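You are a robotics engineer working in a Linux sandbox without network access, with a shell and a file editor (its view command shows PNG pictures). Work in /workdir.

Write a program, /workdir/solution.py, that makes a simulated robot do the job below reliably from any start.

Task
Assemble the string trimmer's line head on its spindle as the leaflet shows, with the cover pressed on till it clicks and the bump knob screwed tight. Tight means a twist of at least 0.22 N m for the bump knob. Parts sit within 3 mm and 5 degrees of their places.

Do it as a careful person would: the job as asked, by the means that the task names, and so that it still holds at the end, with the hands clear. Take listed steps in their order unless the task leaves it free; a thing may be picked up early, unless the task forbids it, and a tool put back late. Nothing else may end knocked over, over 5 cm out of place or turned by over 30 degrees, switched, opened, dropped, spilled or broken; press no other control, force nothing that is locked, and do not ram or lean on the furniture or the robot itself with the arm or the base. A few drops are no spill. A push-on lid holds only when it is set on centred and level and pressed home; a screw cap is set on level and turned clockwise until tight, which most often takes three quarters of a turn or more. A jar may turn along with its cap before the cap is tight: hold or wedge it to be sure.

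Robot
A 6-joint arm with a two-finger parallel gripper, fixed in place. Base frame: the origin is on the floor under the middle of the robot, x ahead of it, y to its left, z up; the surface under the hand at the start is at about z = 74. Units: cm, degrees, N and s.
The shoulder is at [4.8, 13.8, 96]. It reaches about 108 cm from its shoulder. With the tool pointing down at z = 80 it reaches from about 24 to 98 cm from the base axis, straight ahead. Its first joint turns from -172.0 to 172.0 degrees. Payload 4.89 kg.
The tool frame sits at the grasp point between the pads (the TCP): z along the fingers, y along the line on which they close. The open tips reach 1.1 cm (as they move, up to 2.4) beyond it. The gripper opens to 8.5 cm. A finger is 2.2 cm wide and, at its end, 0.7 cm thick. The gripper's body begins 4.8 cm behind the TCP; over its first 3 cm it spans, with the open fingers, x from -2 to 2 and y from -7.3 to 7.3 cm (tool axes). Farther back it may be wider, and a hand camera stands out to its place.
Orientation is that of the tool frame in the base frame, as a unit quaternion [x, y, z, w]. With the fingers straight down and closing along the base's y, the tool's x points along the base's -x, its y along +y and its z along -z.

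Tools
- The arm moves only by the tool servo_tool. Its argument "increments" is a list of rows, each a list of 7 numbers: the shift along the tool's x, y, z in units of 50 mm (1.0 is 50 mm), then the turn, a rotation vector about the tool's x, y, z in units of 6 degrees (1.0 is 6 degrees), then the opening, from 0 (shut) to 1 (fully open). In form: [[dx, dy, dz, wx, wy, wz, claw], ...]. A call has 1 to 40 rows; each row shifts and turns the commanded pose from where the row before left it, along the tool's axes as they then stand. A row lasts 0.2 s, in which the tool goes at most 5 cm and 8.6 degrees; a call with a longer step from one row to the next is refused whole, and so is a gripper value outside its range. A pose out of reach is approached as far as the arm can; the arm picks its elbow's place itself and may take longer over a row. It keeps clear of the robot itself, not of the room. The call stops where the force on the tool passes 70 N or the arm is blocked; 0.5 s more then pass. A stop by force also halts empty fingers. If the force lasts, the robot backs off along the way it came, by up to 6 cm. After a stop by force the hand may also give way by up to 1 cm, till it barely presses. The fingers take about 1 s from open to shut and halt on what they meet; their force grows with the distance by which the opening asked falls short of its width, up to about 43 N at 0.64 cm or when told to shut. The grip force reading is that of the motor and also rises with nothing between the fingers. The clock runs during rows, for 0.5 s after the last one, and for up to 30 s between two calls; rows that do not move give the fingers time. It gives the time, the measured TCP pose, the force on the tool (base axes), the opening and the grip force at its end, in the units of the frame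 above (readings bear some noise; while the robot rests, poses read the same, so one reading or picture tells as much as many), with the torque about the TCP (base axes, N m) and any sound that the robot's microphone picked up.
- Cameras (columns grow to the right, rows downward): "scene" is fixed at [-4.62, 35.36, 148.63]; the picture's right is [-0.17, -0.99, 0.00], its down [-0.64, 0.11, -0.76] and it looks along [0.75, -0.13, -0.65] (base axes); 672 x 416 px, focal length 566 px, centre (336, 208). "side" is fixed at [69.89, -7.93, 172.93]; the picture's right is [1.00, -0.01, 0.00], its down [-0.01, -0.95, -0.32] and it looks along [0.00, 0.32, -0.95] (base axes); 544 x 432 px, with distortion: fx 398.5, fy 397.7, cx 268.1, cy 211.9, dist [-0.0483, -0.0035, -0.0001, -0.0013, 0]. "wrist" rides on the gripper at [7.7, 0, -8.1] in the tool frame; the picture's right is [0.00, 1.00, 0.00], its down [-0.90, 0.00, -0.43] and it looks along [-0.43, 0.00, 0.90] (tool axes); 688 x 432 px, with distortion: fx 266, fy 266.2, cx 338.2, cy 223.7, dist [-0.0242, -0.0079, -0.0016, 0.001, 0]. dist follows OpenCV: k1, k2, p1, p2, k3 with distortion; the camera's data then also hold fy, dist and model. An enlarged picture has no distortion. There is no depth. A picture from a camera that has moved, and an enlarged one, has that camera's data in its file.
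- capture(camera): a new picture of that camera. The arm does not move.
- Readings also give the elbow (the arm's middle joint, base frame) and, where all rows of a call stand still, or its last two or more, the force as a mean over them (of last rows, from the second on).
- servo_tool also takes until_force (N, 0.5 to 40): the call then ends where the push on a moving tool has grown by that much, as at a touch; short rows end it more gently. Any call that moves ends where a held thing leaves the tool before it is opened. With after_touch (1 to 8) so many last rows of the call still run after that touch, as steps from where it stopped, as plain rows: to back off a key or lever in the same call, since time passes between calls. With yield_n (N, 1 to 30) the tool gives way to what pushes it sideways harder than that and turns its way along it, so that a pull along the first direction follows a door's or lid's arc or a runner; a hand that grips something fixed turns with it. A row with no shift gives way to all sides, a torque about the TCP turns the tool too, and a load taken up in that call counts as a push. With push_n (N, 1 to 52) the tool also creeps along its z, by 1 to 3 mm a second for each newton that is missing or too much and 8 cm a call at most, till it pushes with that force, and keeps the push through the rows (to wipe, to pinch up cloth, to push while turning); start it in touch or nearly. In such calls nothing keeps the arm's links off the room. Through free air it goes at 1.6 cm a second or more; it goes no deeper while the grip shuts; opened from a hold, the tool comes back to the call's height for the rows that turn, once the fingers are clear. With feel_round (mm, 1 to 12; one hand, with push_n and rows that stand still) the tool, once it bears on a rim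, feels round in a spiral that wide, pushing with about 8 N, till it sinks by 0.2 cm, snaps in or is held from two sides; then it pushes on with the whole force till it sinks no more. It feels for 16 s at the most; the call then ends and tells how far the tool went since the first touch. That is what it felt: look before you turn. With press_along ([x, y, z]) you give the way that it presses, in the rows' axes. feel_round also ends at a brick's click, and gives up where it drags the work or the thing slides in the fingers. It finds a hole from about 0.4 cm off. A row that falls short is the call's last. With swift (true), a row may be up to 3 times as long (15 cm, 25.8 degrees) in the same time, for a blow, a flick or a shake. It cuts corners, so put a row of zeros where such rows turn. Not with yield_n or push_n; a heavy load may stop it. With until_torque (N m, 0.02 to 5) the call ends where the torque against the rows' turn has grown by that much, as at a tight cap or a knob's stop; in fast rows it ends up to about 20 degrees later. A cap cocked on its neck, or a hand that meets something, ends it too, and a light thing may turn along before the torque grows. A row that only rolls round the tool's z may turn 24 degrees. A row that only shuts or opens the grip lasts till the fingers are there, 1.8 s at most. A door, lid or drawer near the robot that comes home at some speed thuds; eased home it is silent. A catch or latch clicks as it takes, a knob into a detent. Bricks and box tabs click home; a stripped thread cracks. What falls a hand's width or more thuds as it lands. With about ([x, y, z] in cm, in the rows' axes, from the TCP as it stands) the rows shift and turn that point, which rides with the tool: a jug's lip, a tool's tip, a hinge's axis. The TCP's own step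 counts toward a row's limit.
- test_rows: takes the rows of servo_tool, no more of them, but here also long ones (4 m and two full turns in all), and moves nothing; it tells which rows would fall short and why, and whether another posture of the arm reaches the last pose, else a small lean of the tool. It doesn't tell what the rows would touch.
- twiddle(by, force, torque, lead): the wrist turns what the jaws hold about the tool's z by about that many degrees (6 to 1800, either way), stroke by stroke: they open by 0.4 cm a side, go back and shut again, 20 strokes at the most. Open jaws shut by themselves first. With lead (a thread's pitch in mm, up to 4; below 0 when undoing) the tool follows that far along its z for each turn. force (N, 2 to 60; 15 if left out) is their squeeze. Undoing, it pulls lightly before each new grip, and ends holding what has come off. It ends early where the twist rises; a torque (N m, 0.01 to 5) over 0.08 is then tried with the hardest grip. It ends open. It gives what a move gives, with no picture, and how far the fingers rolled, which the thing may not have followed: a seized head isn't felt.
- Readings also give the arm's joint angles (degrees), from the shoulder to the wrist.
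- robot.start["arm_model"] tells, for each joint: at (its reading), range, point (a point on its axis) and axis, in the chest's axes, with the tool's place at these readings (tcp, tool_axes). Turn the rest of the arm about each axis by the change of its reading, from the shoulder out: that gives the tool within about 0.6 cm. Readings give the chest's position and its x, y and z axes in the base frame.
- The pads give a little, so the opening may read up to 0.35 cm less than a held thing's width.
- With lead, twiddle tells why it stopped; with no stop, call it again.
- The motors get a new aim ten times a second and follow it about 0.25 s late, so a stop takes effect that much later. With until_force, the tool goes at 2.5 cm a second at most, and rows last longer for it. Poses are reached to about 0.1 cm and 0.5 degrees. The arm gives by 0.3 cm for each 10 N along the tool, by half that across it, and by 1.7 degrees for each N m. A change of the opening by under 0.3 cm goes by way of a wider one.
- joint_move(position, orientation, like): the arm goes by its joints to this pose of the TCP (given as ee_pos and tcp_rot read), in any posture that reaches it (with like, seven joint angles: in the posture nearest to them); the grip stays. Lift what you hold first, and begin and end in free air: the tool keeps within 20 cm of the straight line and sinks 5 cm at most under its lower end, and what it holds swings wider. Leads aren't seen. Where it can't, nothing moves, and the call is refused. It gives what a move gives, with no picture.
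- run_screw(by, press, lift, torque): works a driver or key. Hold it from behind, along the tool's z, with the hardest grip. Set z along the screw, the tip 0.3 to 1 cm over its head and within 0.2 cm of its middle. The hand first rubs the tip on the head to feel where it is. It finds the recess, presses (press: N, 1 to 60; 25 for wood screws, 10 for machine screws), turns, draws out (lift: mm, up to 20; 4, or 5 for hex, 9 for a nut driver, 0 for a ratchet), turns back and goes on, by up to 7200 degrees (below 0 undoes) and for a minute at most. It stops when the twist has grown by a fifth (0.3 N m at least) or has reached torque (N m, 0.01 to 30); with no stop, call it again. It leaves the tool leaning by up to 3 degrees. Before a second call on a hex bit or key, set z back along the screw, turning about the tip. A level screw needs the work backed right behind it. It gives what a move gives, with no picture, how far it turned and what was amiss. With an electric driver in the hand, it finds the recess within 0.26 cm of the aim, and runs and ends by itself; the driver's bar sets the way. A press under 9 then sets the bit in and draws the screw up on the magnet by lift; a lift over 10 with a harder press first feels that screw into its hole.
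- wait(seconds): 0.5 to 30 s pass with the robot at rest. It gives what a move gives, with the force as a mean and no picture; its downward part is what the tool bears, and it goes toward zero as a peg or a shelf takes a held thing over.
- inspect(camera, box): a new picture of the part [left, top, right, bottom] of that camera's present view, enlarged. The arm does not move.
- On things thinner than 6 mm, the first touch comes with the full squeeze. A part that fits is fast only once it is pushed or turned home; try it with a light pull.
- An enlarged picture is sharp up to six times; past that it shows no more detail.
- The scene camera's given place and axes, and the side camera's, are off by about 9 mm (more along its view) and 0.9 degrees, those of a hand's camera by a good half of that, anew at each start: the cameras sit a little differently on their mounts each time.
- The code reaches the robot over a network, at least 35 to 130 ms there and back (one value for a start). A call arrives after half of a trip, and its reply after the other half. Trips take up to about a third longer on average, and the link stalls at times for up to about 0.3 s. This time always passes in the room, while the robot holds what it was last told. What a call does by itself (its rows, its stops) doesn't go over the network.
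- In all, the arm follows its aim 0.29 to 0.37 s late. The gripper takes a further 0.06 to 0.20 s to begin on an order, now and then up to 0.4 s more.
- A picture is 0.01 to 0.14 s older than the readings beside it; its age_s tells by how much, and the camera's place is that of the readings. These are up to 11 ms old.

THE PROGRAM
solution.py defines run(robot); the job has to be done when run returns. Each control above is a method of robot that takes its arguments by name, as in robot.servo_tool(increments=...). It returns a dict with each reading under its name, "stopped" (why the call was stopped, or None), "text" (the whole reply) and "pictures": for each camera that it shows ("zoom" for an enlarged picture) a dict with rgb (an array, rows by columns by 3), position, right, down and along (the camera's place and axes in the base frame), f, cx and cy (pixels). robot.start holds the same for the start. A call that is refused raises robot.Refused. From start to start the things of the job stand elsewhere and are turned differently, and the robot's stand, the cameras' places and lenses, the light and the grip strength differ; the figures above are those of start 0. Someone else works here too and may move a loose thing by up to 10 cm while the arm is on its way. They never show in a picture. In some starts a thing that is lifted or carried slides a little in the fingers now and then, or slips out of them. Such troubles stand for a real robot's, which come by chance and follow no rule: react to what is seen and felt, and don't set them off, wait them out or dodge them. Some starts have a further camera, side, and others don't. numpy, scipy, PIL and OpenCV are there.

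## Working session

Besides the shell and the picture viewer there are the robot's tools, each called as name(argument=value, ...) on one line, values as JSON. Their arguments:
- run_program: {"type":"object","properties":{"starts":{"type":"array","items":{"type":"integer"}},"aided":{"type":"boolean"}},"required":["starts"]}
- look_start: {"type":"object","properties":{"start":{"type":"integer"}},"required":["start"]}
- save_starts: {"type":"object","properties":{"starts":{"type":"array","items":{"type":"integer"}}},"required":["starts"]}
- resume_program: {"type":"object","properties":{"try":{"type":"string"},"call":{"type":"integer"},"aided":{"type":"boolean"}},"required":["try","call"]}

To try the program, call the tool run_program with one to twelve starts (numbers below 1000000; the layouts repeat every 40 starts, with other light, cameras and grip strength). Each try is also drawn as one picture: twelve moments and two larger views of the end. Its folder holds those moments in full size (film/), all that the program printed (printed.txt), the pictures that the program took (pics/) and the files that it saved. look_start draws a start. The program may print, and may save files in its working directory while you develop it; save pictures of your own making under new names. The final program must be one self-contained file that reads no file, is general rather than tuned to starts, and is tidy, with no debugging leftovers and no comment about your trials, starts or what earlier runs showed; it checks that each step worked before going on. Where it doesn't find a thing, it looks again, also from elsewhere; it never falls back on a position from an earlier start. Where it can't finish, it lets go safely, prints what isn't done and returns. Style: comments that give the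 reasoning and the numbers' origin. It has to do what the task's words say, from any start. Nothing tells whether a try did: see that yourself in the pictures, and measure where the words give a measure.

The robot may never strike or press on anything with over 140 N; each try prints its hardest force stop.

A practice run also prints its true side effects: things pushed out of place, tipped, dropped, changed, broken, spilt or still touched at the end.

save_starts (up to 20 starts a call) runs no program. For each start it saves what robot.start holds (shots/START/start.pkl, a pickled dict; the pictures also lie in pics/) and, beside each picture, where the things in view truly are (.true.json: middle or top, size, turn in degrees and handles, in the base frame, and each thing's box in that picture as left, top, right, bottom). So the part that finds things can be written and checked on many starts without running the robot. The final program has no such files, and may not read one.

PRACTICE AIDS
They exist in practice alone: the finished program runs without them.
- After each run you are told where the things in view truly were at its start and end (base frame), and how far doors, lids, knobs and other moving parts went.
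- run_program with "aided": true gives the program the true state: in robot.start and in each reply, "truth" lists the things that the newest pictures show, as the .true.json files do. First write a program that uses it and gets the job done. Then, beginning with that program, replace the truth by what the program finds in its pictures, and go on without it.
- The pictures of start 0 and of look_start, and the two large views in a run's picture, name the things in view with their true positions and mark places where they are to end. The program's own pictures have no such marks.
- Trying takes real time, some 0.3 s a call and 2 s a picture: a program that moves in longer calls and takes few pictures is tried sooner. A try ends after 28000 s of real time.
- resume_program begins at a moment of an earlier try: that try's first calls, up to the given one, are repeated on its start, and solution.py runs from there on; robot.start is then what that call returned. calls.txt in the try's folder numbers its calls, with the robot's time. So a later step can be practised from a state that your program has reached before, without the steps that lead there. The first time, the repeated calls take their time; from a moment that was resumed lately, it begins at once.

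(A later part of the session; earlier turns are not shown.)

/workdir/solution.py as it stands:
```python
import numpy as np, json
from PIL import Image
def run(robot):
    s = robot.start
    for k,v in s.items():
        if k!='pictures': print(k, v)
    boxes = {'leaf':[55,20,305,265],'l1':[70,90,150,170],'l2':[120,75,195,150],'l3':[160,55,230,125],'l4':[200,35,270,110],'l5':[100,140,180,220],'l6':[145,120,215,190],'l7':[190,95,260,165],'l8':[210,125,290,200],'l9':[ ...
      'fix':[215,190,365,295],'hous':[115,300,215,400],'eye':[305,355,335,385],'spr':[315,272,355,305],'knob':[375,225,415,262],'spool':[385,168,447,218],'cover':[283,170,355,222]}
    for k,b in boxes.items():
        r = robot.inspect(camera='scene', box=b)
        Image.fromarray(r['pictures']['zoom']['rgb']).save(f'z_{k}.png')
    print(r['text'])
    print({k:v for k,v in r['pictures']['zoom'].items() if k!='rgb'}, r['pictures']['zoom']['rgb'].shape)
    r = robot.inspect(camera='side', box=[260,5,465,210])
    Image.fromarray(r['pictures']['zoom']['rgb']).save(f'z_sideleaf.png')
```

View /workdir/tmp/a.png

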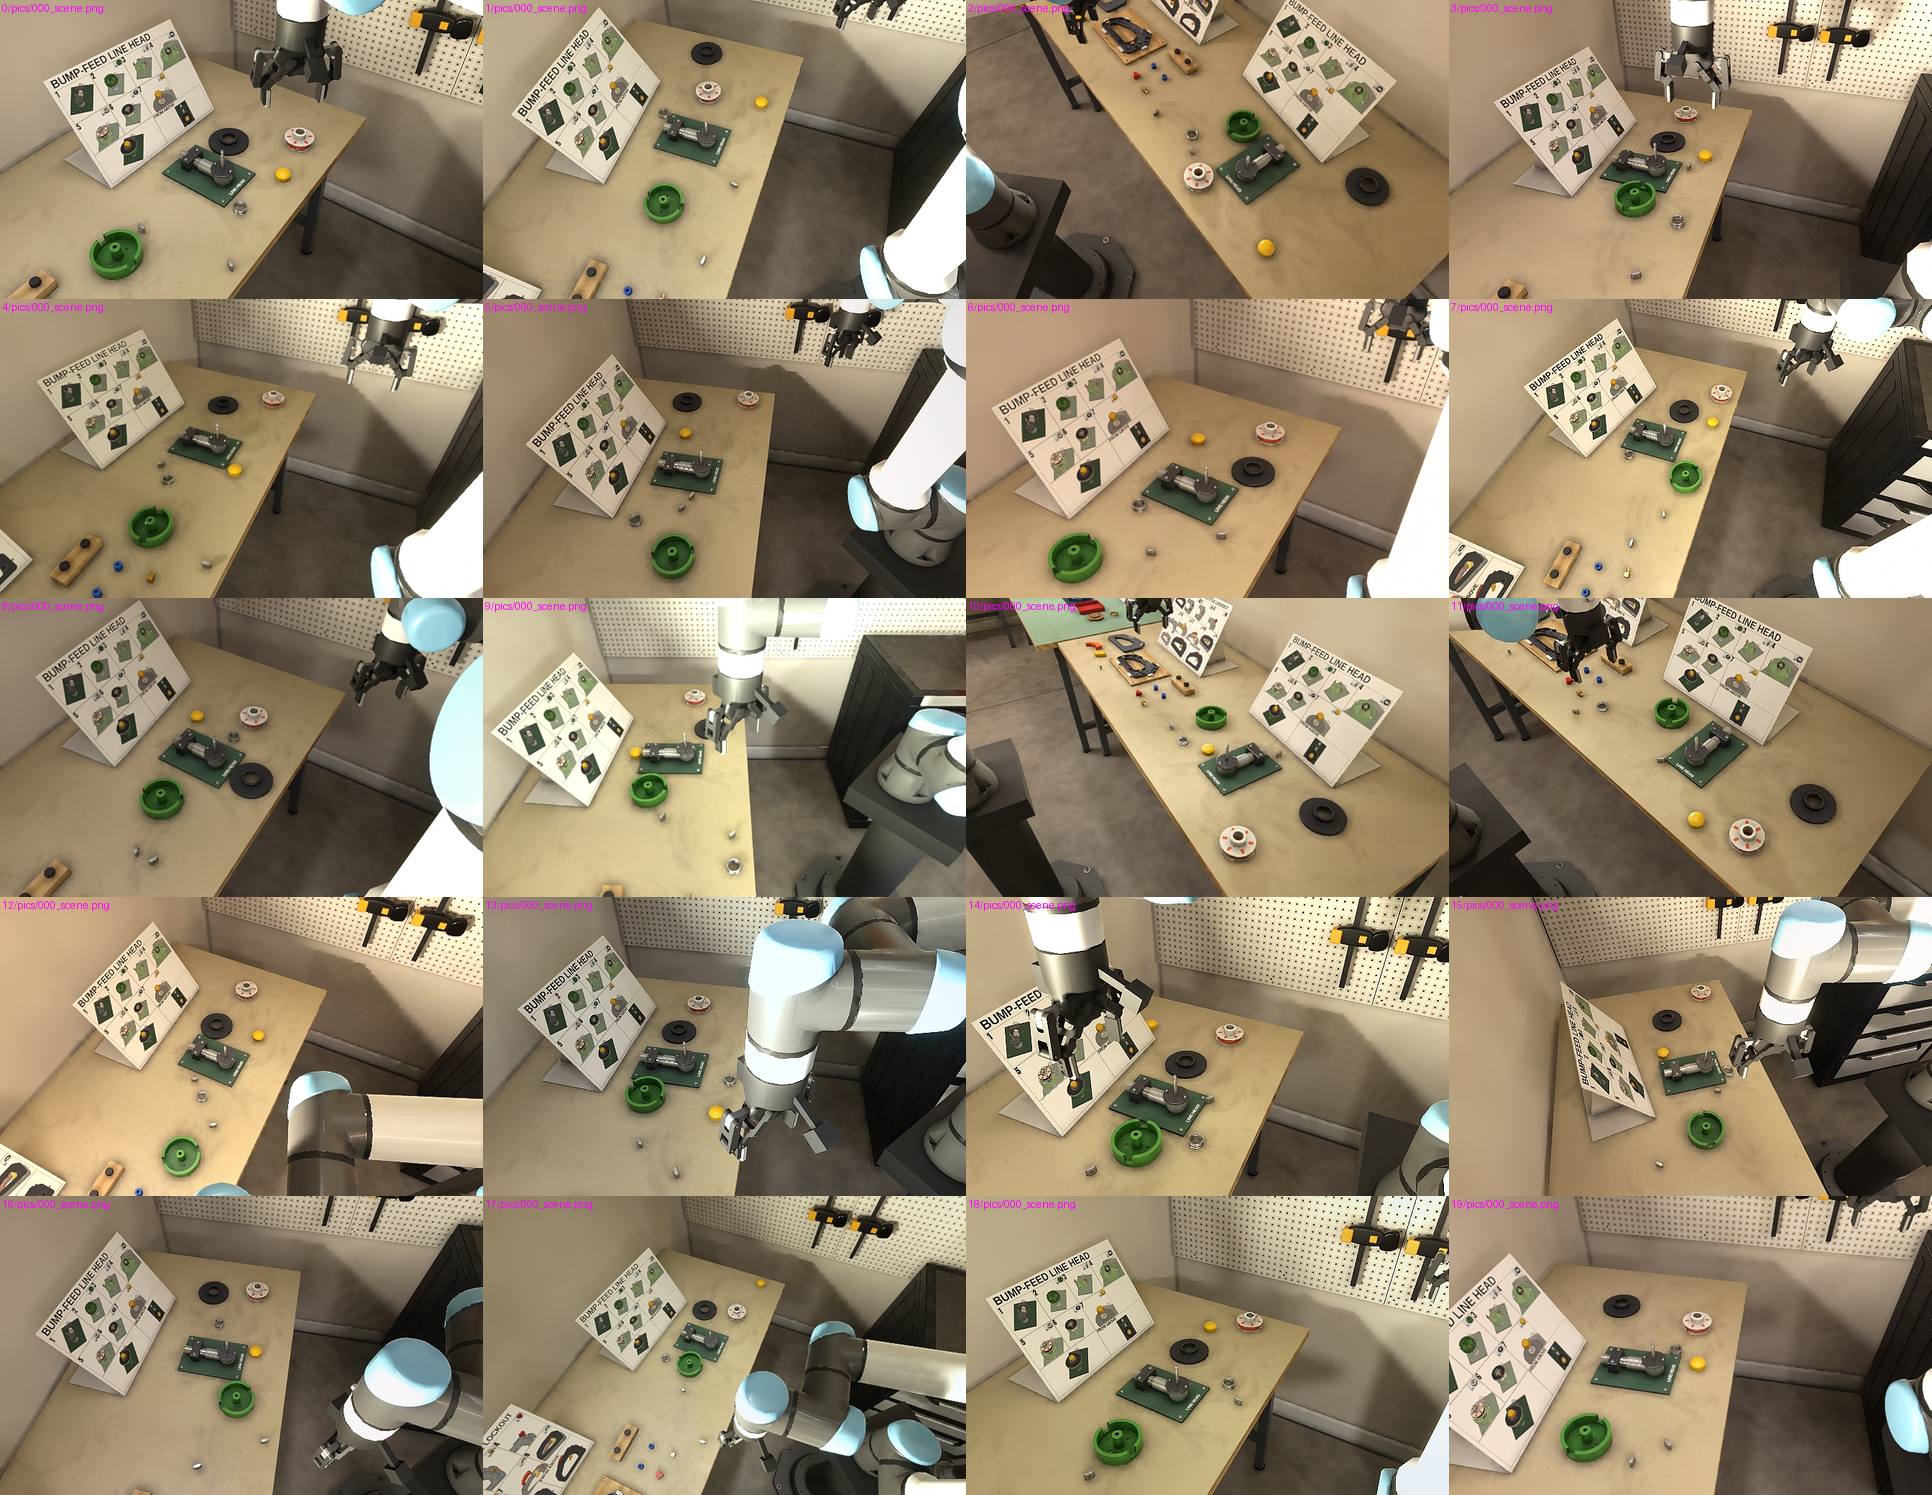

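View /workdir/tmp/b.png

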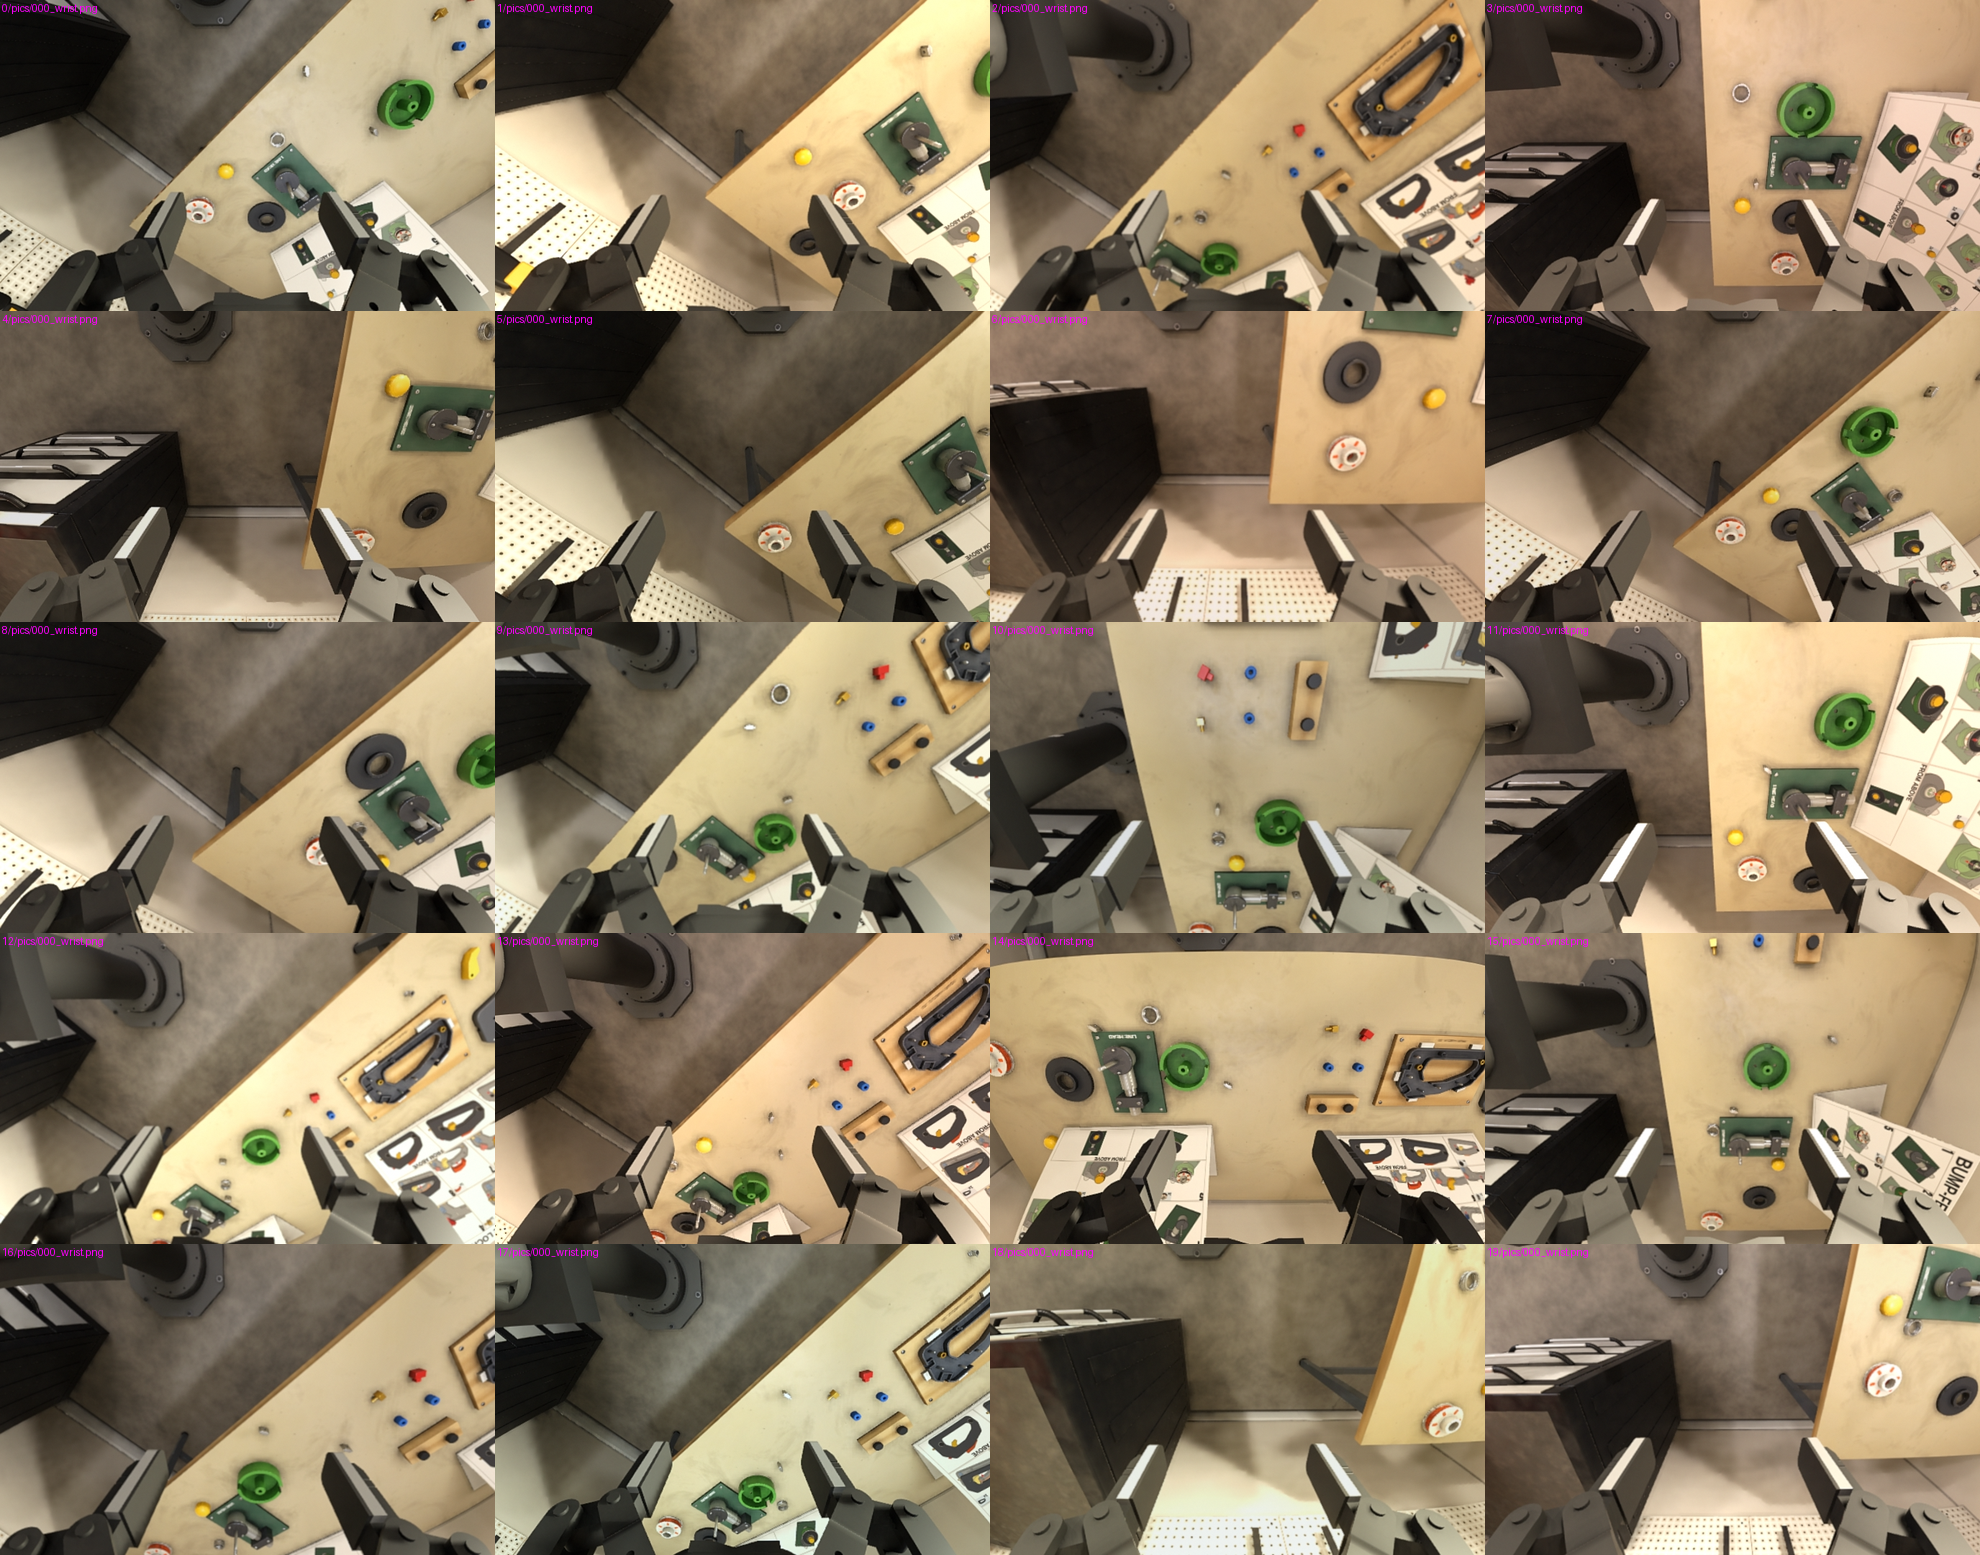

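```bash
cd /workdir && cat > tools/base.py <<'EOF'
import numpy as np, json, pickle, time
from PIL import Image
from scipy.spatial.transform import Rotation as Rot
def down(yaw, lean=0.0):
    # yaw: heading of the camera's view; lean>0 tips the tool so that the camera looks more straight down
    return (Rot.from_euler('z', yaw, degrees=True)*Rot.from_euler('y', 180+lean, degrees=True)).as_matrix()
class Arm:
    def __init__(s, robot):
        s.robot=robot; s.r=robot.start; s.claw=min(1,s.r['gripper_width']/8.5); s.log=[]
    @property
    def p(s): return np.array(s.r['ee_pos'],float)
    @property
    def R(s): return Rot.from_quat(s.r['tcp_rot']).as_matrix()
    def rows(s,p,R,step=4.0,turn=7.0):
        p0,R0=s.p,s.R
        rv=Rot.from_matrix(R0.T@R).as_rotvec()
        n=int(max(1,np.ceil(np.linalg.norm(p-p0)/step),np.ceil(np.degrees(np.linalg.norm(rv))/turn)))
        out=[]
        for i in range(n):
            Ri=R0@Rot.from_rotvec(rv*i/n).as_matrix()
            out.append([*(Ri.T@(p-p0)/n/5),*(np.degrees(rv)/n/6),s.claw])
        return [[float(x) for x in r] for r in out]
    def go(s,p,R=None,step=4.0,turn=7.0,still=0,**kw):
        p=np.array(p,float); R=s.R if R is None else R
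        rows=s.rows(p,R,step,turn)+[[0,0,0,0,0,0,s.claw]]*still
        for i in range(0,len(rows),40):
            s.r=s.robot.servo_tool(increments=rows[i:i+40],**kw)
            if s.r['stopped']: break
        e=np.degrees(Rot.from_matrix(s.R@R.T).as_rotvec())
        print('go',np.round(p,2),'err',np.round(s.p-p,2),np.round(e,2),'t',s.r['time'],'F',s.r['wrist_force'],'T',s.r['ft_torque'],'w',s.r['gripper_width'],s.r['stopped'])
        return s.r
    def grip(s,w,n=1):
        s.claw=float(np.clip(w/8.5,0,1))
        s.r=s.robot.servo_tool(increments=[[0,0,0,0,0,0,s.claw]]*n)
        print('grip',w,s.r['gripper_width'],s.r['gripper_force'],s.r['ee_pos'],s.r['wrist_force'],s.r['time'])
    def snap(s,tag,box=None,cam='wrist'):
        r=s.robot.capture(camera=cam) if box is None else s.robot.inspect(camera=cam,box=[int(round(b)) for b in box])
        pic=dict(list(r['pictures'].values())[0])
        s.log.append(dict(tag=tag,cam=cam,box=box,pic=pic,r={k:v for k,v in s.r.items() if k!='pictures'},r2={k:v for k,v in r.items() if k!='pictures'}))
        return pic
    def zoom(s,tag,P,rad,cam='wrist'):
        c=s.robot.start['pictures'][cam]
        if cam=='wrist':
            pos=s.p+s.R@np.array([7.7,0,-8.06]); A=(s.R@np.array([[0,1,0],[-0.9029,0,-0.4299],[-0.4299,0,0.9029]]).T).T
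        else:
            pos=c['position']; A=np.array([c['right'],c['down'],c['along']])
        q=A@(np.array(P)-pos); H,W=c['rgb'].shape[:2]
        u=c['cx']+c['f']*q[0]/q[2]; v=c['cy']+c['f']*q[1]/q[2]; h=c['f']*rad/q[2]; w=h*W/H
        return s.snap(tag,[max(0,u-w),max(0,v-h),min(W,u+w),min(H,v+h)],cam)
    def view(s,P,yaw,dist,lean=0.0,up=8):
        R=down(yaw,lean)
        a=np.radians(25.46-up)
        pos=np.array(P)-dist*(R@np.array([-np.sin(a),0,np.cos(a)]))
        return s.go(pos-R@np.array([7.7,0,-8.06]),R,still=1)
    def save(s): pickle.dump(s.log,open('log.pkl','wb'))
EOF
cat tools/base.py > solution.py; cat >> solution.py <<'EOF'
def run(robot):
    a=Arm(robot)
    print([x for x in dir(robot) if not x.startswith('_')])
    t=time.time()
    r=a.go(a.p+[5,5,0]); print(r['text']); print(r.keys(), r['pictures'].keys(), time.time()-t)
    for i in range(3):
        r=robot.servo_tool(increments=[[0,0,0,0,0,0,1]]); print(r['ee_pos'],r['tcp_rot'],r['time'],r['joint angles'])
    for i in range(3):
        r=robot.wait(seconds=0.5); print(r['ee_pos'],r['tcp_rot'],r['time'],r['joint angles'])
    for i in range(6):
        r=robot.servo_tool(increments=[[0.01,0,0,0,0,0,1]]); print(r['ee_pos'],r['tcp_rot'],r['time'],r['joint angles'])
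    a.r=r
    r=robot.capture(camera='wrist'); print(r['text'], r.keys())
    F=np.array([68.5,26.5,77])
    for yaw,d,lean in [(45,36,0),(0,36,0),(-45,34,0),(-90,34,10),(0,30,15),(90,34,0),(135,34,10),(45,28,0),(45,30,-25),(-30,30,-30)]:
        a.view(F,yaw,d,lean)
        a.snap('full'); a.zoom('fix',F,11); a.zoom('disc',[66,24.5,82],5.5)
    a.save()
EOF
```

```text
(no output)
```

run_program(starts=[0], aided=true)

```text
start 0: the program ran to its end; ended at 41 s after 54 calls; force stops 0; side effects: none; picture: runs/003_start0/film.png
truly, at the start (base frame, cm): line head housing middle [49.9, 53.3, 76.1], turned -137.0 degrees; line eyelet middle [43.3, 29.8, 75.0], turned -74.0 degrees; line eyelet middle [56.4, 48.3, 75.0], turned -54.0 degrees; feed spring middle [58.6, 25.0, 74.7], turned 82.0 degrees; wound line spool middle [80.5, 3.8, 76.0], turned -39.0 degrees; spool cover middle [84.0, 23.7, 75.0], turned -58.0 degrees; bump knob middle [67.5, 11.9, 75.1], turned -142.0 degrees
truly, at the end (base frame, cm): line head housing middle [49.9, 53.3, 76.1], turned -137.0 degrees; line eyelet middle [43.3, 29.8, 75.0], turned -74.0 degrees; line eyelet middle [56.4, 48.3, 75.0], turned -54.0 degrees; feed spring middle [58.6, 25.0, 74.7], turned 82.0 degrees; wound line spool middle [80.5, 3.8, 76.0], turned -39.0 degrees; spool cover middle [84.0, 23.7, 75.0], turned -58.0 degrees; bump knob middle [67.5, 11.9, 75.1], turned -142.0 degrees; leaflet middle [92.3, 47.5, 87.3], turned -46.0 degrees; throttle cable guide middle [32.3, 55.5, 74.9], turned -40.0 degrees; vibration damper middle [37.5, 62.2, 74.9], turned -45.0 degrees; handle thumb screw middle [44.7, 68.4, 76.3], turned -45.0 degrees
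 turn about the tool's z of", 'chest position', 'chest axes', 'truth', 'pictures']) dict_keys([]) 0.3832111358642578
[55.55, 22.19, 111.17] [0.0, 1.0, 0.0, 0.0] 2.1 [9.8, 4.7, 0.0, 89.6, 94.4, 90.0, 9.8]
[55.55, 22.19, 111.17] [0.0, 1.0, 0.0, 0.0] 2.9 [9.8, 4.7, 0.0, 89.6, 94.4, 90.0, 9.8]
[55.55, 22.19, 111.17] [0.0, 1.0, 0.0, 0.0] 3.8 [9.8, 4.7, 0.0, 89.6, 94.4, 90.0, 9.8]
[55.55, 22.19, 111.17] [0.0, 1.0, 0.0, 0.0] 4.8 [9.8, 4.7, 0.0, 89.6, 94.4, 90.0, 9.8]
[55.55, 22.19, 111.17] [0.0, 1.0, 0.0, 0.0] 5.9 [9.8, 4.7, 0.0, 89.6, 94.4, 90.0, 9.8]
[55.55, 22.19, 111.17] [0.0, 1.0, 0.0, 0.0] 6.9 [9.8, 4.7, 0.0, 89.6, 94.4, 90.0, 9.8]
[55.46, 22.2, 111.2] [0.0, 1.0, 0.0, 0.0] 7.8 [9.9, 4.6, 0.0, 89.7, 94.4, 90.0, 9.9]
[55.36, 22.12, 111.06] [0.0, 1.0, 0.0, 0.0] 8.7 [9.8, 4.5, 0.0, 90.1, 94.6, 90.0, 9.8]
[55.37, 22.13, 111.05] [0.0, 1.0, 0.0, 0.0] 9.5 [9.8, 4.5, 0.0, 90.0, 94.5, 90.0, 9.8]
[55.37, 22.13, 111.05] [0.0, 1.0, 0.0, 0.0] 10.4 [9.8, 4.5, 0.0, 90.0, 94.5, 90.0, 9.8]
[55.19, 22.16, 111.08] [0.0, 1.0, 0.0, 0.0] 11.2 [9.9, 4.3, 0.0, 90.3, 94.6, 90.0, 9.9]
[55.19, 22.16, 111.08] [0.0, 1.0, 0.0, 0.0] 12.1 [9.9, 4.3, 0.0, 90.3, 94.6, 90.0, 9.9]
taken dict_keys(['stopped', 'text', 'taken', 'truth', 'pictures'])
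go [ 66.31  24.31 103.28] err [-0.07  0.22 -0.17] [-0.    0.    0.18] t 14.4 F [-0.5, -0.3, -0.1] T [0.01, 0.04, -0.02] w 8.5 None
go [ 65.4   26.5  103.28] err [ 0.06 -0.17  0.19] [-0.23 -0.11 -0.34] t 16.8 F [-0.4, 0.6, 0.1] T [-0.01, 0.01, 0.0] w 8.5 None
go [ 66.73  28.27 101.37] err [ 0.06  0.   -0.04] [ 0.04  0.11 -0.03] t 19.3 F [-0.5, 0.2, 0.1] T [-0.02, 0.01, 0.0] w 8.5 None
go [ 68.5   24.73 101.44] err [-0.08 -0.01  0.06] [ 0.07 -0.03  0.32] t 21.7 F [0.7, -0.1, 0.1] T [-0.02, -0.02, 0.04] w 8.5 None
go [72.56 26.5  97.19] err [ 0.01  0.05 -0.02] [ 0.1   0.17 -0.13] t 25.4 F [0.3, 0.4, -0.4] T [-0.01, 0.02, -0.02] w 8.5 None
go [ 68.5   24.   101.37] err [ 0.07 -0.05 -0.03] [ 0.08 -0.08  0.32] t 29.2 F [0.9, 0.6, 0.2] T [-0.03, 0.02, 0.01] w 8.5 None
go [ 67.25  27.75 101.44] err [ 0.07 -0.02 -0.05] [ 0.03  0.16 -0.47] t 31.6 F [0.6, -0.7, 0.4] T [-0.02, 0.0, -0.02] w 8.5 None
go [68.   26.   95.65] err [-0.05  0.05  0.  ] [-0.36 -0.03  0.18] t 35.2 F [0.3, -0.1, 0.4] T [0.02, 0.0, -0.02] w 8.5 None
go [61.52 19.52 95.08] err [0.07 0.05 0.18] [ 0.14 -0.09  0.2 ] t 37.1 F [-0.3, 0.4, 0.3] T [0.04, 0.01, 0.0] w 8.5 None
go [58.62 32.2  94.15] err [ 0.02 -0.   -0.15] [ 0.03 -0.01 -0.11] t 40.3 F [0.0, 0.0, 0.1] T [0.01, 0.0, -0.03] w 8.5 None
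```

```bash
cd /workdir && head -c 2500 runs/003_start0/printed.txt; head -20 runs/003_start0/calls.txt | cut -c1-300; ls runs/003_start0/pics | head; cat > tools/showlog.py <<'EOF'
import sys,pickle,numpy as np
from PIL import Image, ImageDraw
L=pickle.load(open(sys.argv[1]+'/log.pkl','rb'))
tags=sys.argv[2].split(','); cols=int(sys.argv[3]); sc=float(sys.argv[4]) if len(sys.argv)>4 else 1
E=[(i,e) for i,e in enumerate(L) if e['tag'] in tags or str(i) in tags or tags==['all']]
w,h=int(688*sc),int(432*sc)
M=Image.new('RGB',(w*cols,h*((len(E)+cols-1)//cols)))
for k,(i,e) in enumerate(E):
    im=Image.fromarray(e['pic']['rgb']); im=im.resize((int(im.width*sc),int(im.height*sc)),Image.LANCZOS)
    ImageDraw.Draw(im).text((2,2),f"{i} {e['tag']} f={e['pic']['f']}",fill=(255,0,255))
    M.paste(im,((k%cols)*w,(k//cols)*h))
M.save('/workdir/tmp/a.png')
EOF
python3 tools/showlog.py runs/003_start0 fix 3 0.9
python3 - <<'EOF'
import pickle,numpy as np
from scipy.spatial.transform import Rotation as Rot
L=pickle.load(open('/workdir/runs/003_start0/log.pkl','rb'))
for e in L:
    p=e['pic']; R=Rot.from_quat(e['r']['tcp_rot']).as_matrix()
    print(e['tag'],p['rgb'].shape,p['f'],p['cx'],p['cy'],e['box'] and np.round(e['box']),p['position'],np.round(R.T@(p['position']-e['r']['ee_pos']),2),np.round(R.T@p['along'],4),np.round(R.T@p['right'],4))
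EOF
```

```text
['Refused', 'start']
go [ 55.47  22.17 111.04] err [0.09 0.04 0.11] [-0.11  0.    0.  ] t 1.2 F [0.0, 0.3, 0.0] T [-0.01, 0.01, 0.0] w 8.5 None
time: 1.2
ee_pos: [55.56, 22.21, 111.15]
tcp_rot: [0.0, 1.0, -0.001, 0.0]
wrist_force: [0.0, 0.3, 0.0]
ft_torque: [-0.01, 0.01, 0.0]
gripper_width: 8.5
gripper_force: 0.1
joint angles: [9.9, 4.8, 0.0, 89.5, 94.3, 90.1, 9.9]
elbow: [9.53, 1.07, 138.3]
joints allow a turn about the tool's z of: [160.0, -180.0]
chest position: [0.01, 0.0, 96.0]
chest axes: [[1.0, 0.0, 0.0], [0.0, 1.0, 0.0], [0.0, 0.0, 1.0]]
dict_keys(['stopped', 'text', 'time', 'ee_pos', 'tcp_rot', 'wrist_force', 'ft_torque', 'gripper_width', 'gripper_force', 'joint angles', 'elbow', "joints allow a turn about the tool's z of", 'chest position', 'chest axes', 'truth', 'pictures']) dict_keys([]) 0.3832111358642578
[55.55, 22.19, 111.17] [0.0, 1.0, 0.0, 0.0] 2.1 [9.8, 4.7, 0.0, 89.6, 94.4, 90.0, 9.8]
[55.55, 22.19, 111.17] [0.0, 1.0, 0.0, 0.0] 2.9 [9.8, 4.7, 0.0, 89.6, 94.4, 90.0, 9.8]
[55.55, 22.19, 111.17] [0.0, 1.0, 0.0, 0.0] 3.8 [9.8, 4.7, 0.0, 89.6, 94.4, 90.0, 9.8]
[55.55, 22.19, 111.17] [0.0, 1.0, 0.0, 0.0] 4.8 [9.8, 4.7, 0.0, 89.6, 94.4, 90.0, 9.8]
[55.55, 22.19, 111.17] [0.0, 1.0, 0.0, 0.0] 5.9 [9.8, 4.7, 0.0, 89.6, 94.4, 90.0, 9.8]
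[55.55, 22.19, 111.17] [0.0, 1.0, 0.0, 0.0] 6.9 [9.8, 4.7, 0.0, 89.6, 94.4, 90.0, 9.8]
[55.46, 22.2, 111.2] [0.0, 1.0, 0.0, 0.0] 7.8 [9.9, 4.6, 0.0, 89.7, 94.4, 90.0, 9.9]
[55.36, 22.12, 111.06] [0.0, 1.0, 0.0, 0.0] 8.7 [9.8, 4.5, 0.0, 90.1, 94.6, 90.0, 9.8]
[55.37, 22.13, 111.05] [0.0, 1.0, 0.0, 0.0] 9.5 [9.8, 4.5, 0.0, 90.0, 94.5, 90.0, 9.8]
[55.37, 22.13, 111.05] [0.0, 1.0, 0.0, 0.0] 10.4 [9.8, 4.5, 0.0, 90.0, 94.5, 90.0, 9.8]
[55.19, 22.16, 111.08] [0.0, 1.0, 0.0, 0.0] 11.2 [9.9, 4.3, 0.0, 90.3, 94.6, 90.0, 9.9]
[55.19, 22.16, 111.08] [0.0, 1.0, 0.0, 0.0] 12.1 [9.9, 4.3, 0.0, 90.3, 94.6, 90.0, 9.9]
taken dict_keys(['stopped', 'text', 'taken', 'truth', 'pictures'])
go [ 66.31  24.31 103.28] err [-0.07  0.22 -0.17] [-0.    0.    0.18] t 14.4 F [-0.5, -0.3, -0.1] T [0.01, 0.04, -0.02] w 8.5 None
go [ 65.4   26.5  103.28] err [ 0.06 -0.17  0.19] [-0.23 -0.11 -0.34] t 16.8 F [-0.4, 0.6, 0.1] T [-0.01, 0.01, 0.0] w 8.5 None
go [ 66.73  28.27 101.37] err [ 0.06  0.   -0.04] [ 0.04  0.11 -0.03] t 19.3 F [-0.5, 0.2, 0.1] T [-0.02, 0.01, 0.0] w 8.5 None
go [ 68.5   24.73 101.44] err [-0.08 -0.01  0.06] [ 0.07 -0.03  0.32] t 21.7 F [0.7, -0.1, 0.1] T [-0.02, -0.02, 0.04] w 8.5 None
go [72.56 26.5  97.19] err [ 0.01  0.05 -1 1.2 s servo_tool
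2 2.1 s servo_tool
3 2.9 s servo_tool
4 3.8 s servo_tool
5 4.8 s wait
6 5.9 s wait
7 6.9 s wait
8 7.8 s servo_tool
9 8.7 s servo_tool
10 9.5 s servo_tool
11 10.4 s servo_tool
12 11.2 s servo_tool
13 12.1 s servo_tool
14 12.1 s capture
15 14.4 s servo_tool
16 14.5 s capture
17 14.5 s inspect
18 14.6 s inspect
19 16.8 s servo_tool
20 16.9 s capture
000_scene.json
000_scene.png
000_side.json
000_side.png
000_wrist.json
000_wrist.png
016_wrist.json
016_wrist.png
018_wrist.json
018_wrist.png
full (432, 688, 3) 266.0 338.2 223.7 None [ 60.78  19.   111.16] [ 7.77 -0.03 -8.05] [-0.4293 -0.0014  0.9032] [-2.3e-03  1.0e+00  6.0e-04]
fix (433, 688, 3) 687.9 349.2 316.2 [205. 103. 468. 268.] [ 60.77  19.   111.16] [ 7.78 -0.02 -8.05] [-0.4291 -0.0014  0.9033] [-2.3e-03  1.0e+00  5.0e-04]
disc (433, 688, 3) 1158.8 338.6 444.5 [261. 122. 418. 221.] [ 60.77  19.   111.17] [ 7.78 -0.02 -8.06] [-0.4291 -0.0015  0.9033] [-2.4e-03  1.0e+00  6.0e-04]
full (432, 688, 3) 266.0 338.2 223.7 None [ 57.76  26.3  111.53] [ 7.68 -0.11 -8.08] [-4.286e-01  4.000e-04  9.035e-01] [1.1e-03 1.0e+00 2.0e-04]
fix (433, 688, 3) 693.2 338.4 318.3 [210. 103. 471. 267.] [ 57.77  26.3  111.53] [ 7.67 -0.11 -8.08] [-4.286e-01  5.000e-04  9.035e-01] [1.3e-03 1.0e+00 1.0e-04]
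disc (433, 688, 3) 1181.6 412.6 422.4 [246. 129. 400. 226.] [ 57.77  26.3  111.53] [ 7.67 -0.11 -8.08] [-4.286e-01  6.000e-04  9.035e-01] [1.4e-03 1.0e+00 1.0e-04]
full (432, 688, 3) 266.0 338.2 223.7 None [ 61.3   33.65 109.42] [ 7.7  -0.09 -8.08] [-4.312e-01 -5.000e-04  9.023e-01] [9.e-04 1.e+00 9.e-04]
fix (433, 688, 3) 649.8 345.1 309.7 [199.  99. 477. 273.] [ 61.3   33.65 109.42] [ 7.7  -0.09 -8.08] [-4.312e-01 -4.000e-04  9.023e-01] [1.1e-03 1.0e+00 8.0e-04]
disc (433, 688, 3) 1130.2 471.8 328.1 [228. 147. 389. 248.] [ 61.3   33.65 109.43] [ 7.7  -0.09 -8.09] [-4.312e-01 -2.000e-04  9.023e-01] [1.2e-03 1.0e+00 7.0e-04]
full (432, 688, 3) 266.0 338.2 223.7 None [ 68.38  30.8  110.76] [ 7.6  -0.   -8.05] [-0.4311 -0.0015  0.9023] [-5.0e-04  1.0e+00  1.3e-03]
fix (433, 688, 3) 654.6 342.5 309.0 [201. 100. 477. 273.] [ 68.38  30.81 110.75] [ 7.61 -0.   -8.04] [-0.4312 -0.0014  0.9022] [-3.0e-04  1.0e+00  1.4e-03]
disc (433, 688, 3) 1153.3 441.4 273.4 [237. 161. 395. 260.] [ 68.38  30.81 110.75] [ 7.61 -0.   -8.04] [-0.4312 -0.0013  0.9022] [-2.0e-04  1.0e+00  1.4e-03]
full (432, 688, 3) 266.0 338.2 223.7 None [ 67.27  26.45 106.97] [ 7.68 -0.1  -8.07] [-0.4305 -0.0016  0.9026] [-4.0e-04  1.0e+00  1.5e-03]
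fix (433, 688, 3) 572.9 347.4 297.9 [180.  88. 494. 285.] [ 67.27  26.45 106.97] [ 7.68 -0.1  -8.07] [-0.4305 -0.0016  0.9026] [-5.0e-04  1.0e+00  1.4e-03]
disc (433, 688, 3) 943.7 426.2 439.1 [220. 101. 411. 222.] [ 67.27  26.45 106.97] [ 7.68 -0.1  -8.07] [-0.4305 -0.0016  0.9026] [-6.0e-04  1.0e+00  1.4e-03]
full (432, 688, 3) 266.0 338.2 223.7 None [ 68.55  16.17 109.37] [ 7.77  0.05 -8.04] [-4.292e-01 -4.000e-04  9.032e-01] [-1.7e-03  1.0e+00 -4.0e-04]
fix (433, 688, 3) 652.3 343.7 308.7 [200. 100. 477. 273.] [ 68.54  16.17 109.37] [ 7.77  0.06 -8.04] [-4.291e-01 -4.000e-04  9.032e-01] [-1.8e-03  1.0e+00 -4.0e-04]
disc (433, 688, 3) 1102.9 242.5 385.9 [280. 131. 445. 235.] [ 68.55  16.17 109.36] [ 7.77  0.05 -8.03] [-4.291e-01 -4.000e-04  9.033e-01] [-2.e-03  1.e+00 -5.e-04]
full (432, 688, 3) 266.0 338.2 223.7 None [ 71.64  23.27 110.67] [ 7.71  0.06 -8.08] [-0.4288  0.0018  0.9034] [ 0.001   1.     -0.0016]
fix (433, 688, 3) 649.8 345.1 309.7 [199.  99. 477. 273.] [ 71.64  23.27 110.67] [ 7.71  0.06 -8.08] [-0.4288  0.0017  0.9034] [ 8.0e-04  1.0e+00 -1.5e-03]
disc (433, 688, 3) 1131.9 218.3 336.7 [287. 145. 448. 246.] [ 71.64  23.28 110.67] [ 7.7   0.06 -8.08] [-0.4288  0.0016  0.9034] [ 7.0e-04  1.0e+00 -1.4e-03]
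full (432, 688, 3) 266.0 338.2 223.7 None [ 62.51  20.54 103.73] [ 7.78 -0.06 -8.05] [-4.300e-01 -4.000e-04  9.028e-01] [1.1e-03 1.0e+00 8.0e-04]
fix (433, 688, 3) 534.1 345.3 291.5 [170.  82. 506. 292.] [ 62.51  20.54 103.73] [ 7.78 -0.06 -8.05] [-4.299e-01 -3.000e-04  9.028e-01] [1.4e-03 1.0e+00 9.0e-04]
disc (433, 688, 3) 851.4 330.4 396.1 [236. 101. 449. 235.] [ 62.51  20.54 103.73] [ 7.78 -0.06 -8.05] [-4.298e-01 -3.000e-04  9.028e-01] [1.5e-03 1.0e+00 9.0e-04]
full (432, 688, 3) 266.0 338.2 223.7 None [54.23 12.08 99.25] [ 7.81 -0.05 -8.08] [-4.292e-01  9.000e-04  9.032e-01] [-6.0e-04  1.0e+00 -1.3e-03]
fix (433, 688, 3) 572.7 345.2 302.3 [181.  86. 495. 283.] [54.23 12.09 99.25] [ 7.8  -0.05 -8.07] [-4.289e-01  8.000e-04  9.033e-01] [-6.0e-04  1.0e+00 -1.3e-03]
disc (433, 688, 3) 938.4 330.8 316.3 [245. 135. 439. 256.] [54.23 12.08 99.25] [ 7.81 -0.05 -8.08] [-4.287e-01  8.000e-04  9.035e-01] [-7.0e-04  1.0e+00 -1.2e-03]
full (432, 688, 3) 266.0 338.2 223.7 None [49.35 37.5  97.09] [ 7.72 -0.07 -8.02] [-4.308e-01 -5.000e-04  9.024e-01] [0.0017 1.     0.0013]
fix (433, 688, 3) 571.3 344.1 296.4 [181.  88. 496. 286.] [49.34 37.5  97.09] [ 7.73 -0.08 -8.03] [-4.307e-01 -4.000e-04  9.024e-01] [0.0018 0.9999 0.0013]
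disc (433, 688, 3) 1004.4 461.4 239.6 [217. 161. 398. 274.] [49.34 37.49 97.09] [ 7.72 -0.09 -8.02] [-4.307e-01 -2.000e-04  9.024e-01] [0.0018 1.     0.001 ]
```

View /workdir/tmp/a.png

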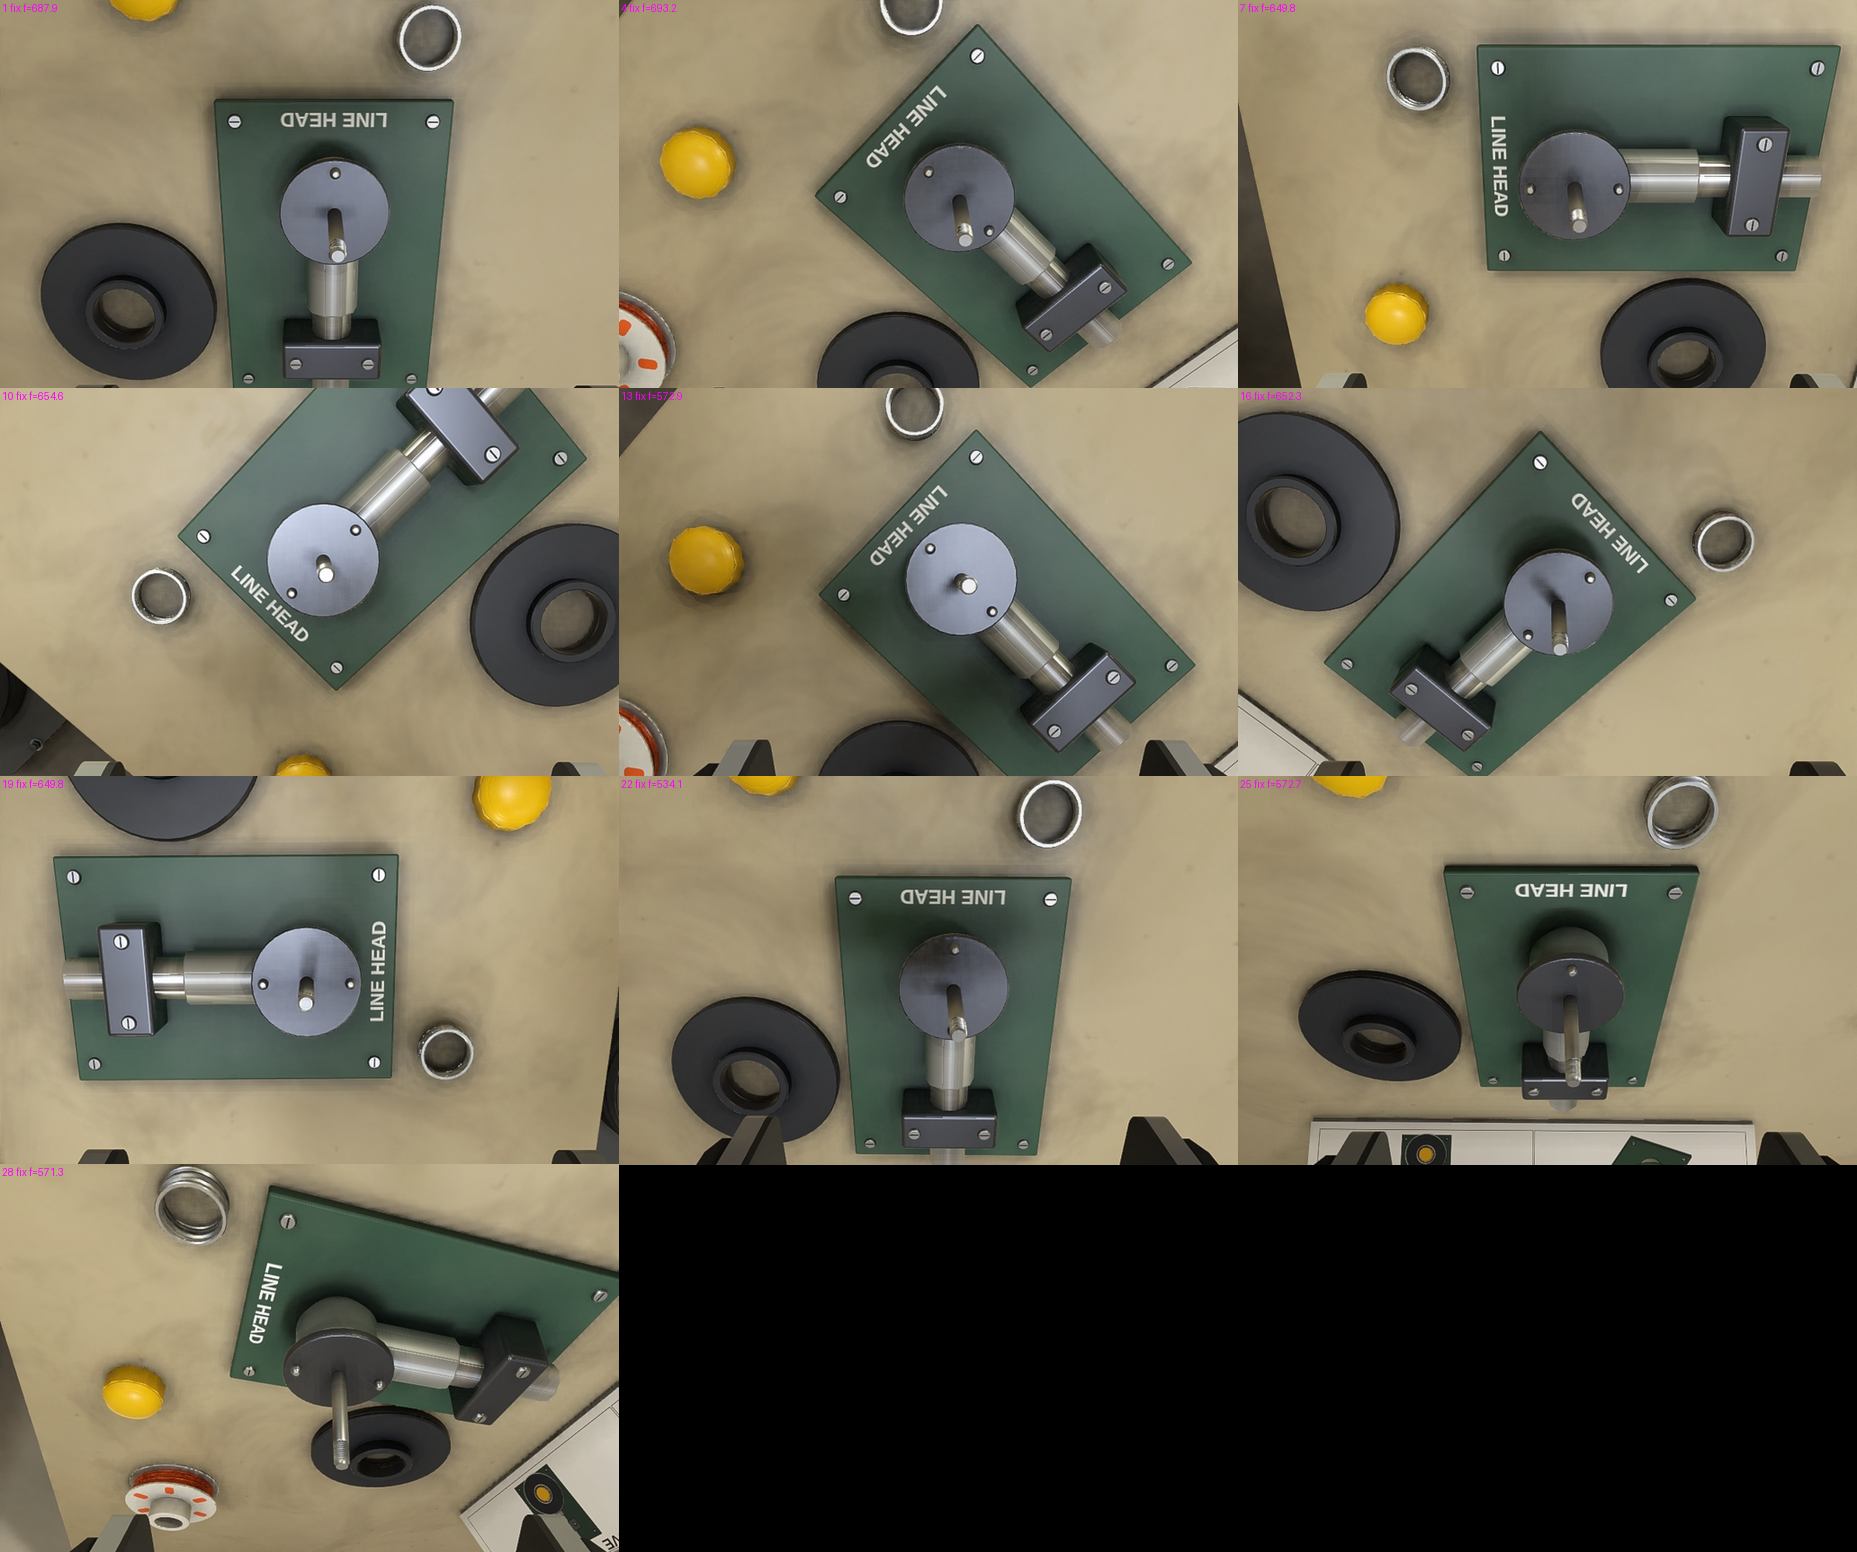

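```bash
cd /workdir && cat tools/base.py > solution.py; cat >> solution.py <<'EOF'
def run(robot):
    a=Arm(robot)
    T={}
    for t in robot.start['truth']: T.setdefault(t['name'].split()[-1],t)
    for name,rad,views in [('housing',6.5,[(45,24,10),(-45,22,0),(0,22,-25),(130,22,-25)]),
                           ('eyelet',2.0,[(16,17,15),(16,16,-20),(-74,16,-35),(-30,16,-20)]),
                           ('spring',2.8,[(0,21,15),(10,18,-35)]),
                           ('knob',3.2,[(40,21,15),(40,18,-35)]),
                           ('spool',5.2,[(40,22,15),(20,22,-35)]),
                           ('cover',7,[(60,26,12),(110,24,-30)])]:
        P=np.array(T[name]['centre'])
        a.go([*a.p[:2],97]); a.go([P[0],P[1],97],down(views[0][0]))
        for yaw,d,lean in views:
            a.view(P,yaw,d,lean)
            a.zoom(name,P,rad)
            if name=='housing':
                for sg in (1,-1):
                    y=np.radians(T[name]['yaw'])
                    a.zoom('slot',P+sg*5*np.array([np.cos(y),np.sin(y),0])+[0,0,0.5],2.2)
    a.go([*a.p[:2],100]);
    a.go([60,15,98],down(-90)); a.zoom('hand',a.p+[0,0,8],14,'scene'); a.zoom('hand',a.p+[0,0,8],14,'side')
    a.go([60,15,98],down(-10)); a.zoom('hand',a.p+[0,0,8],14,'scene'); a.grip(0); a.zoom('hand',a.p+[0,0,8],14,'scene');a.snap('hand')
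    a.zoom('hand',a.p,3); a.grip(2.5); a.zoom('hand',a.p,3); a.zoom('hand',a.p+[0,0,8],14,'scene')
    a.save()
EOF
```

```text
(no output)
```

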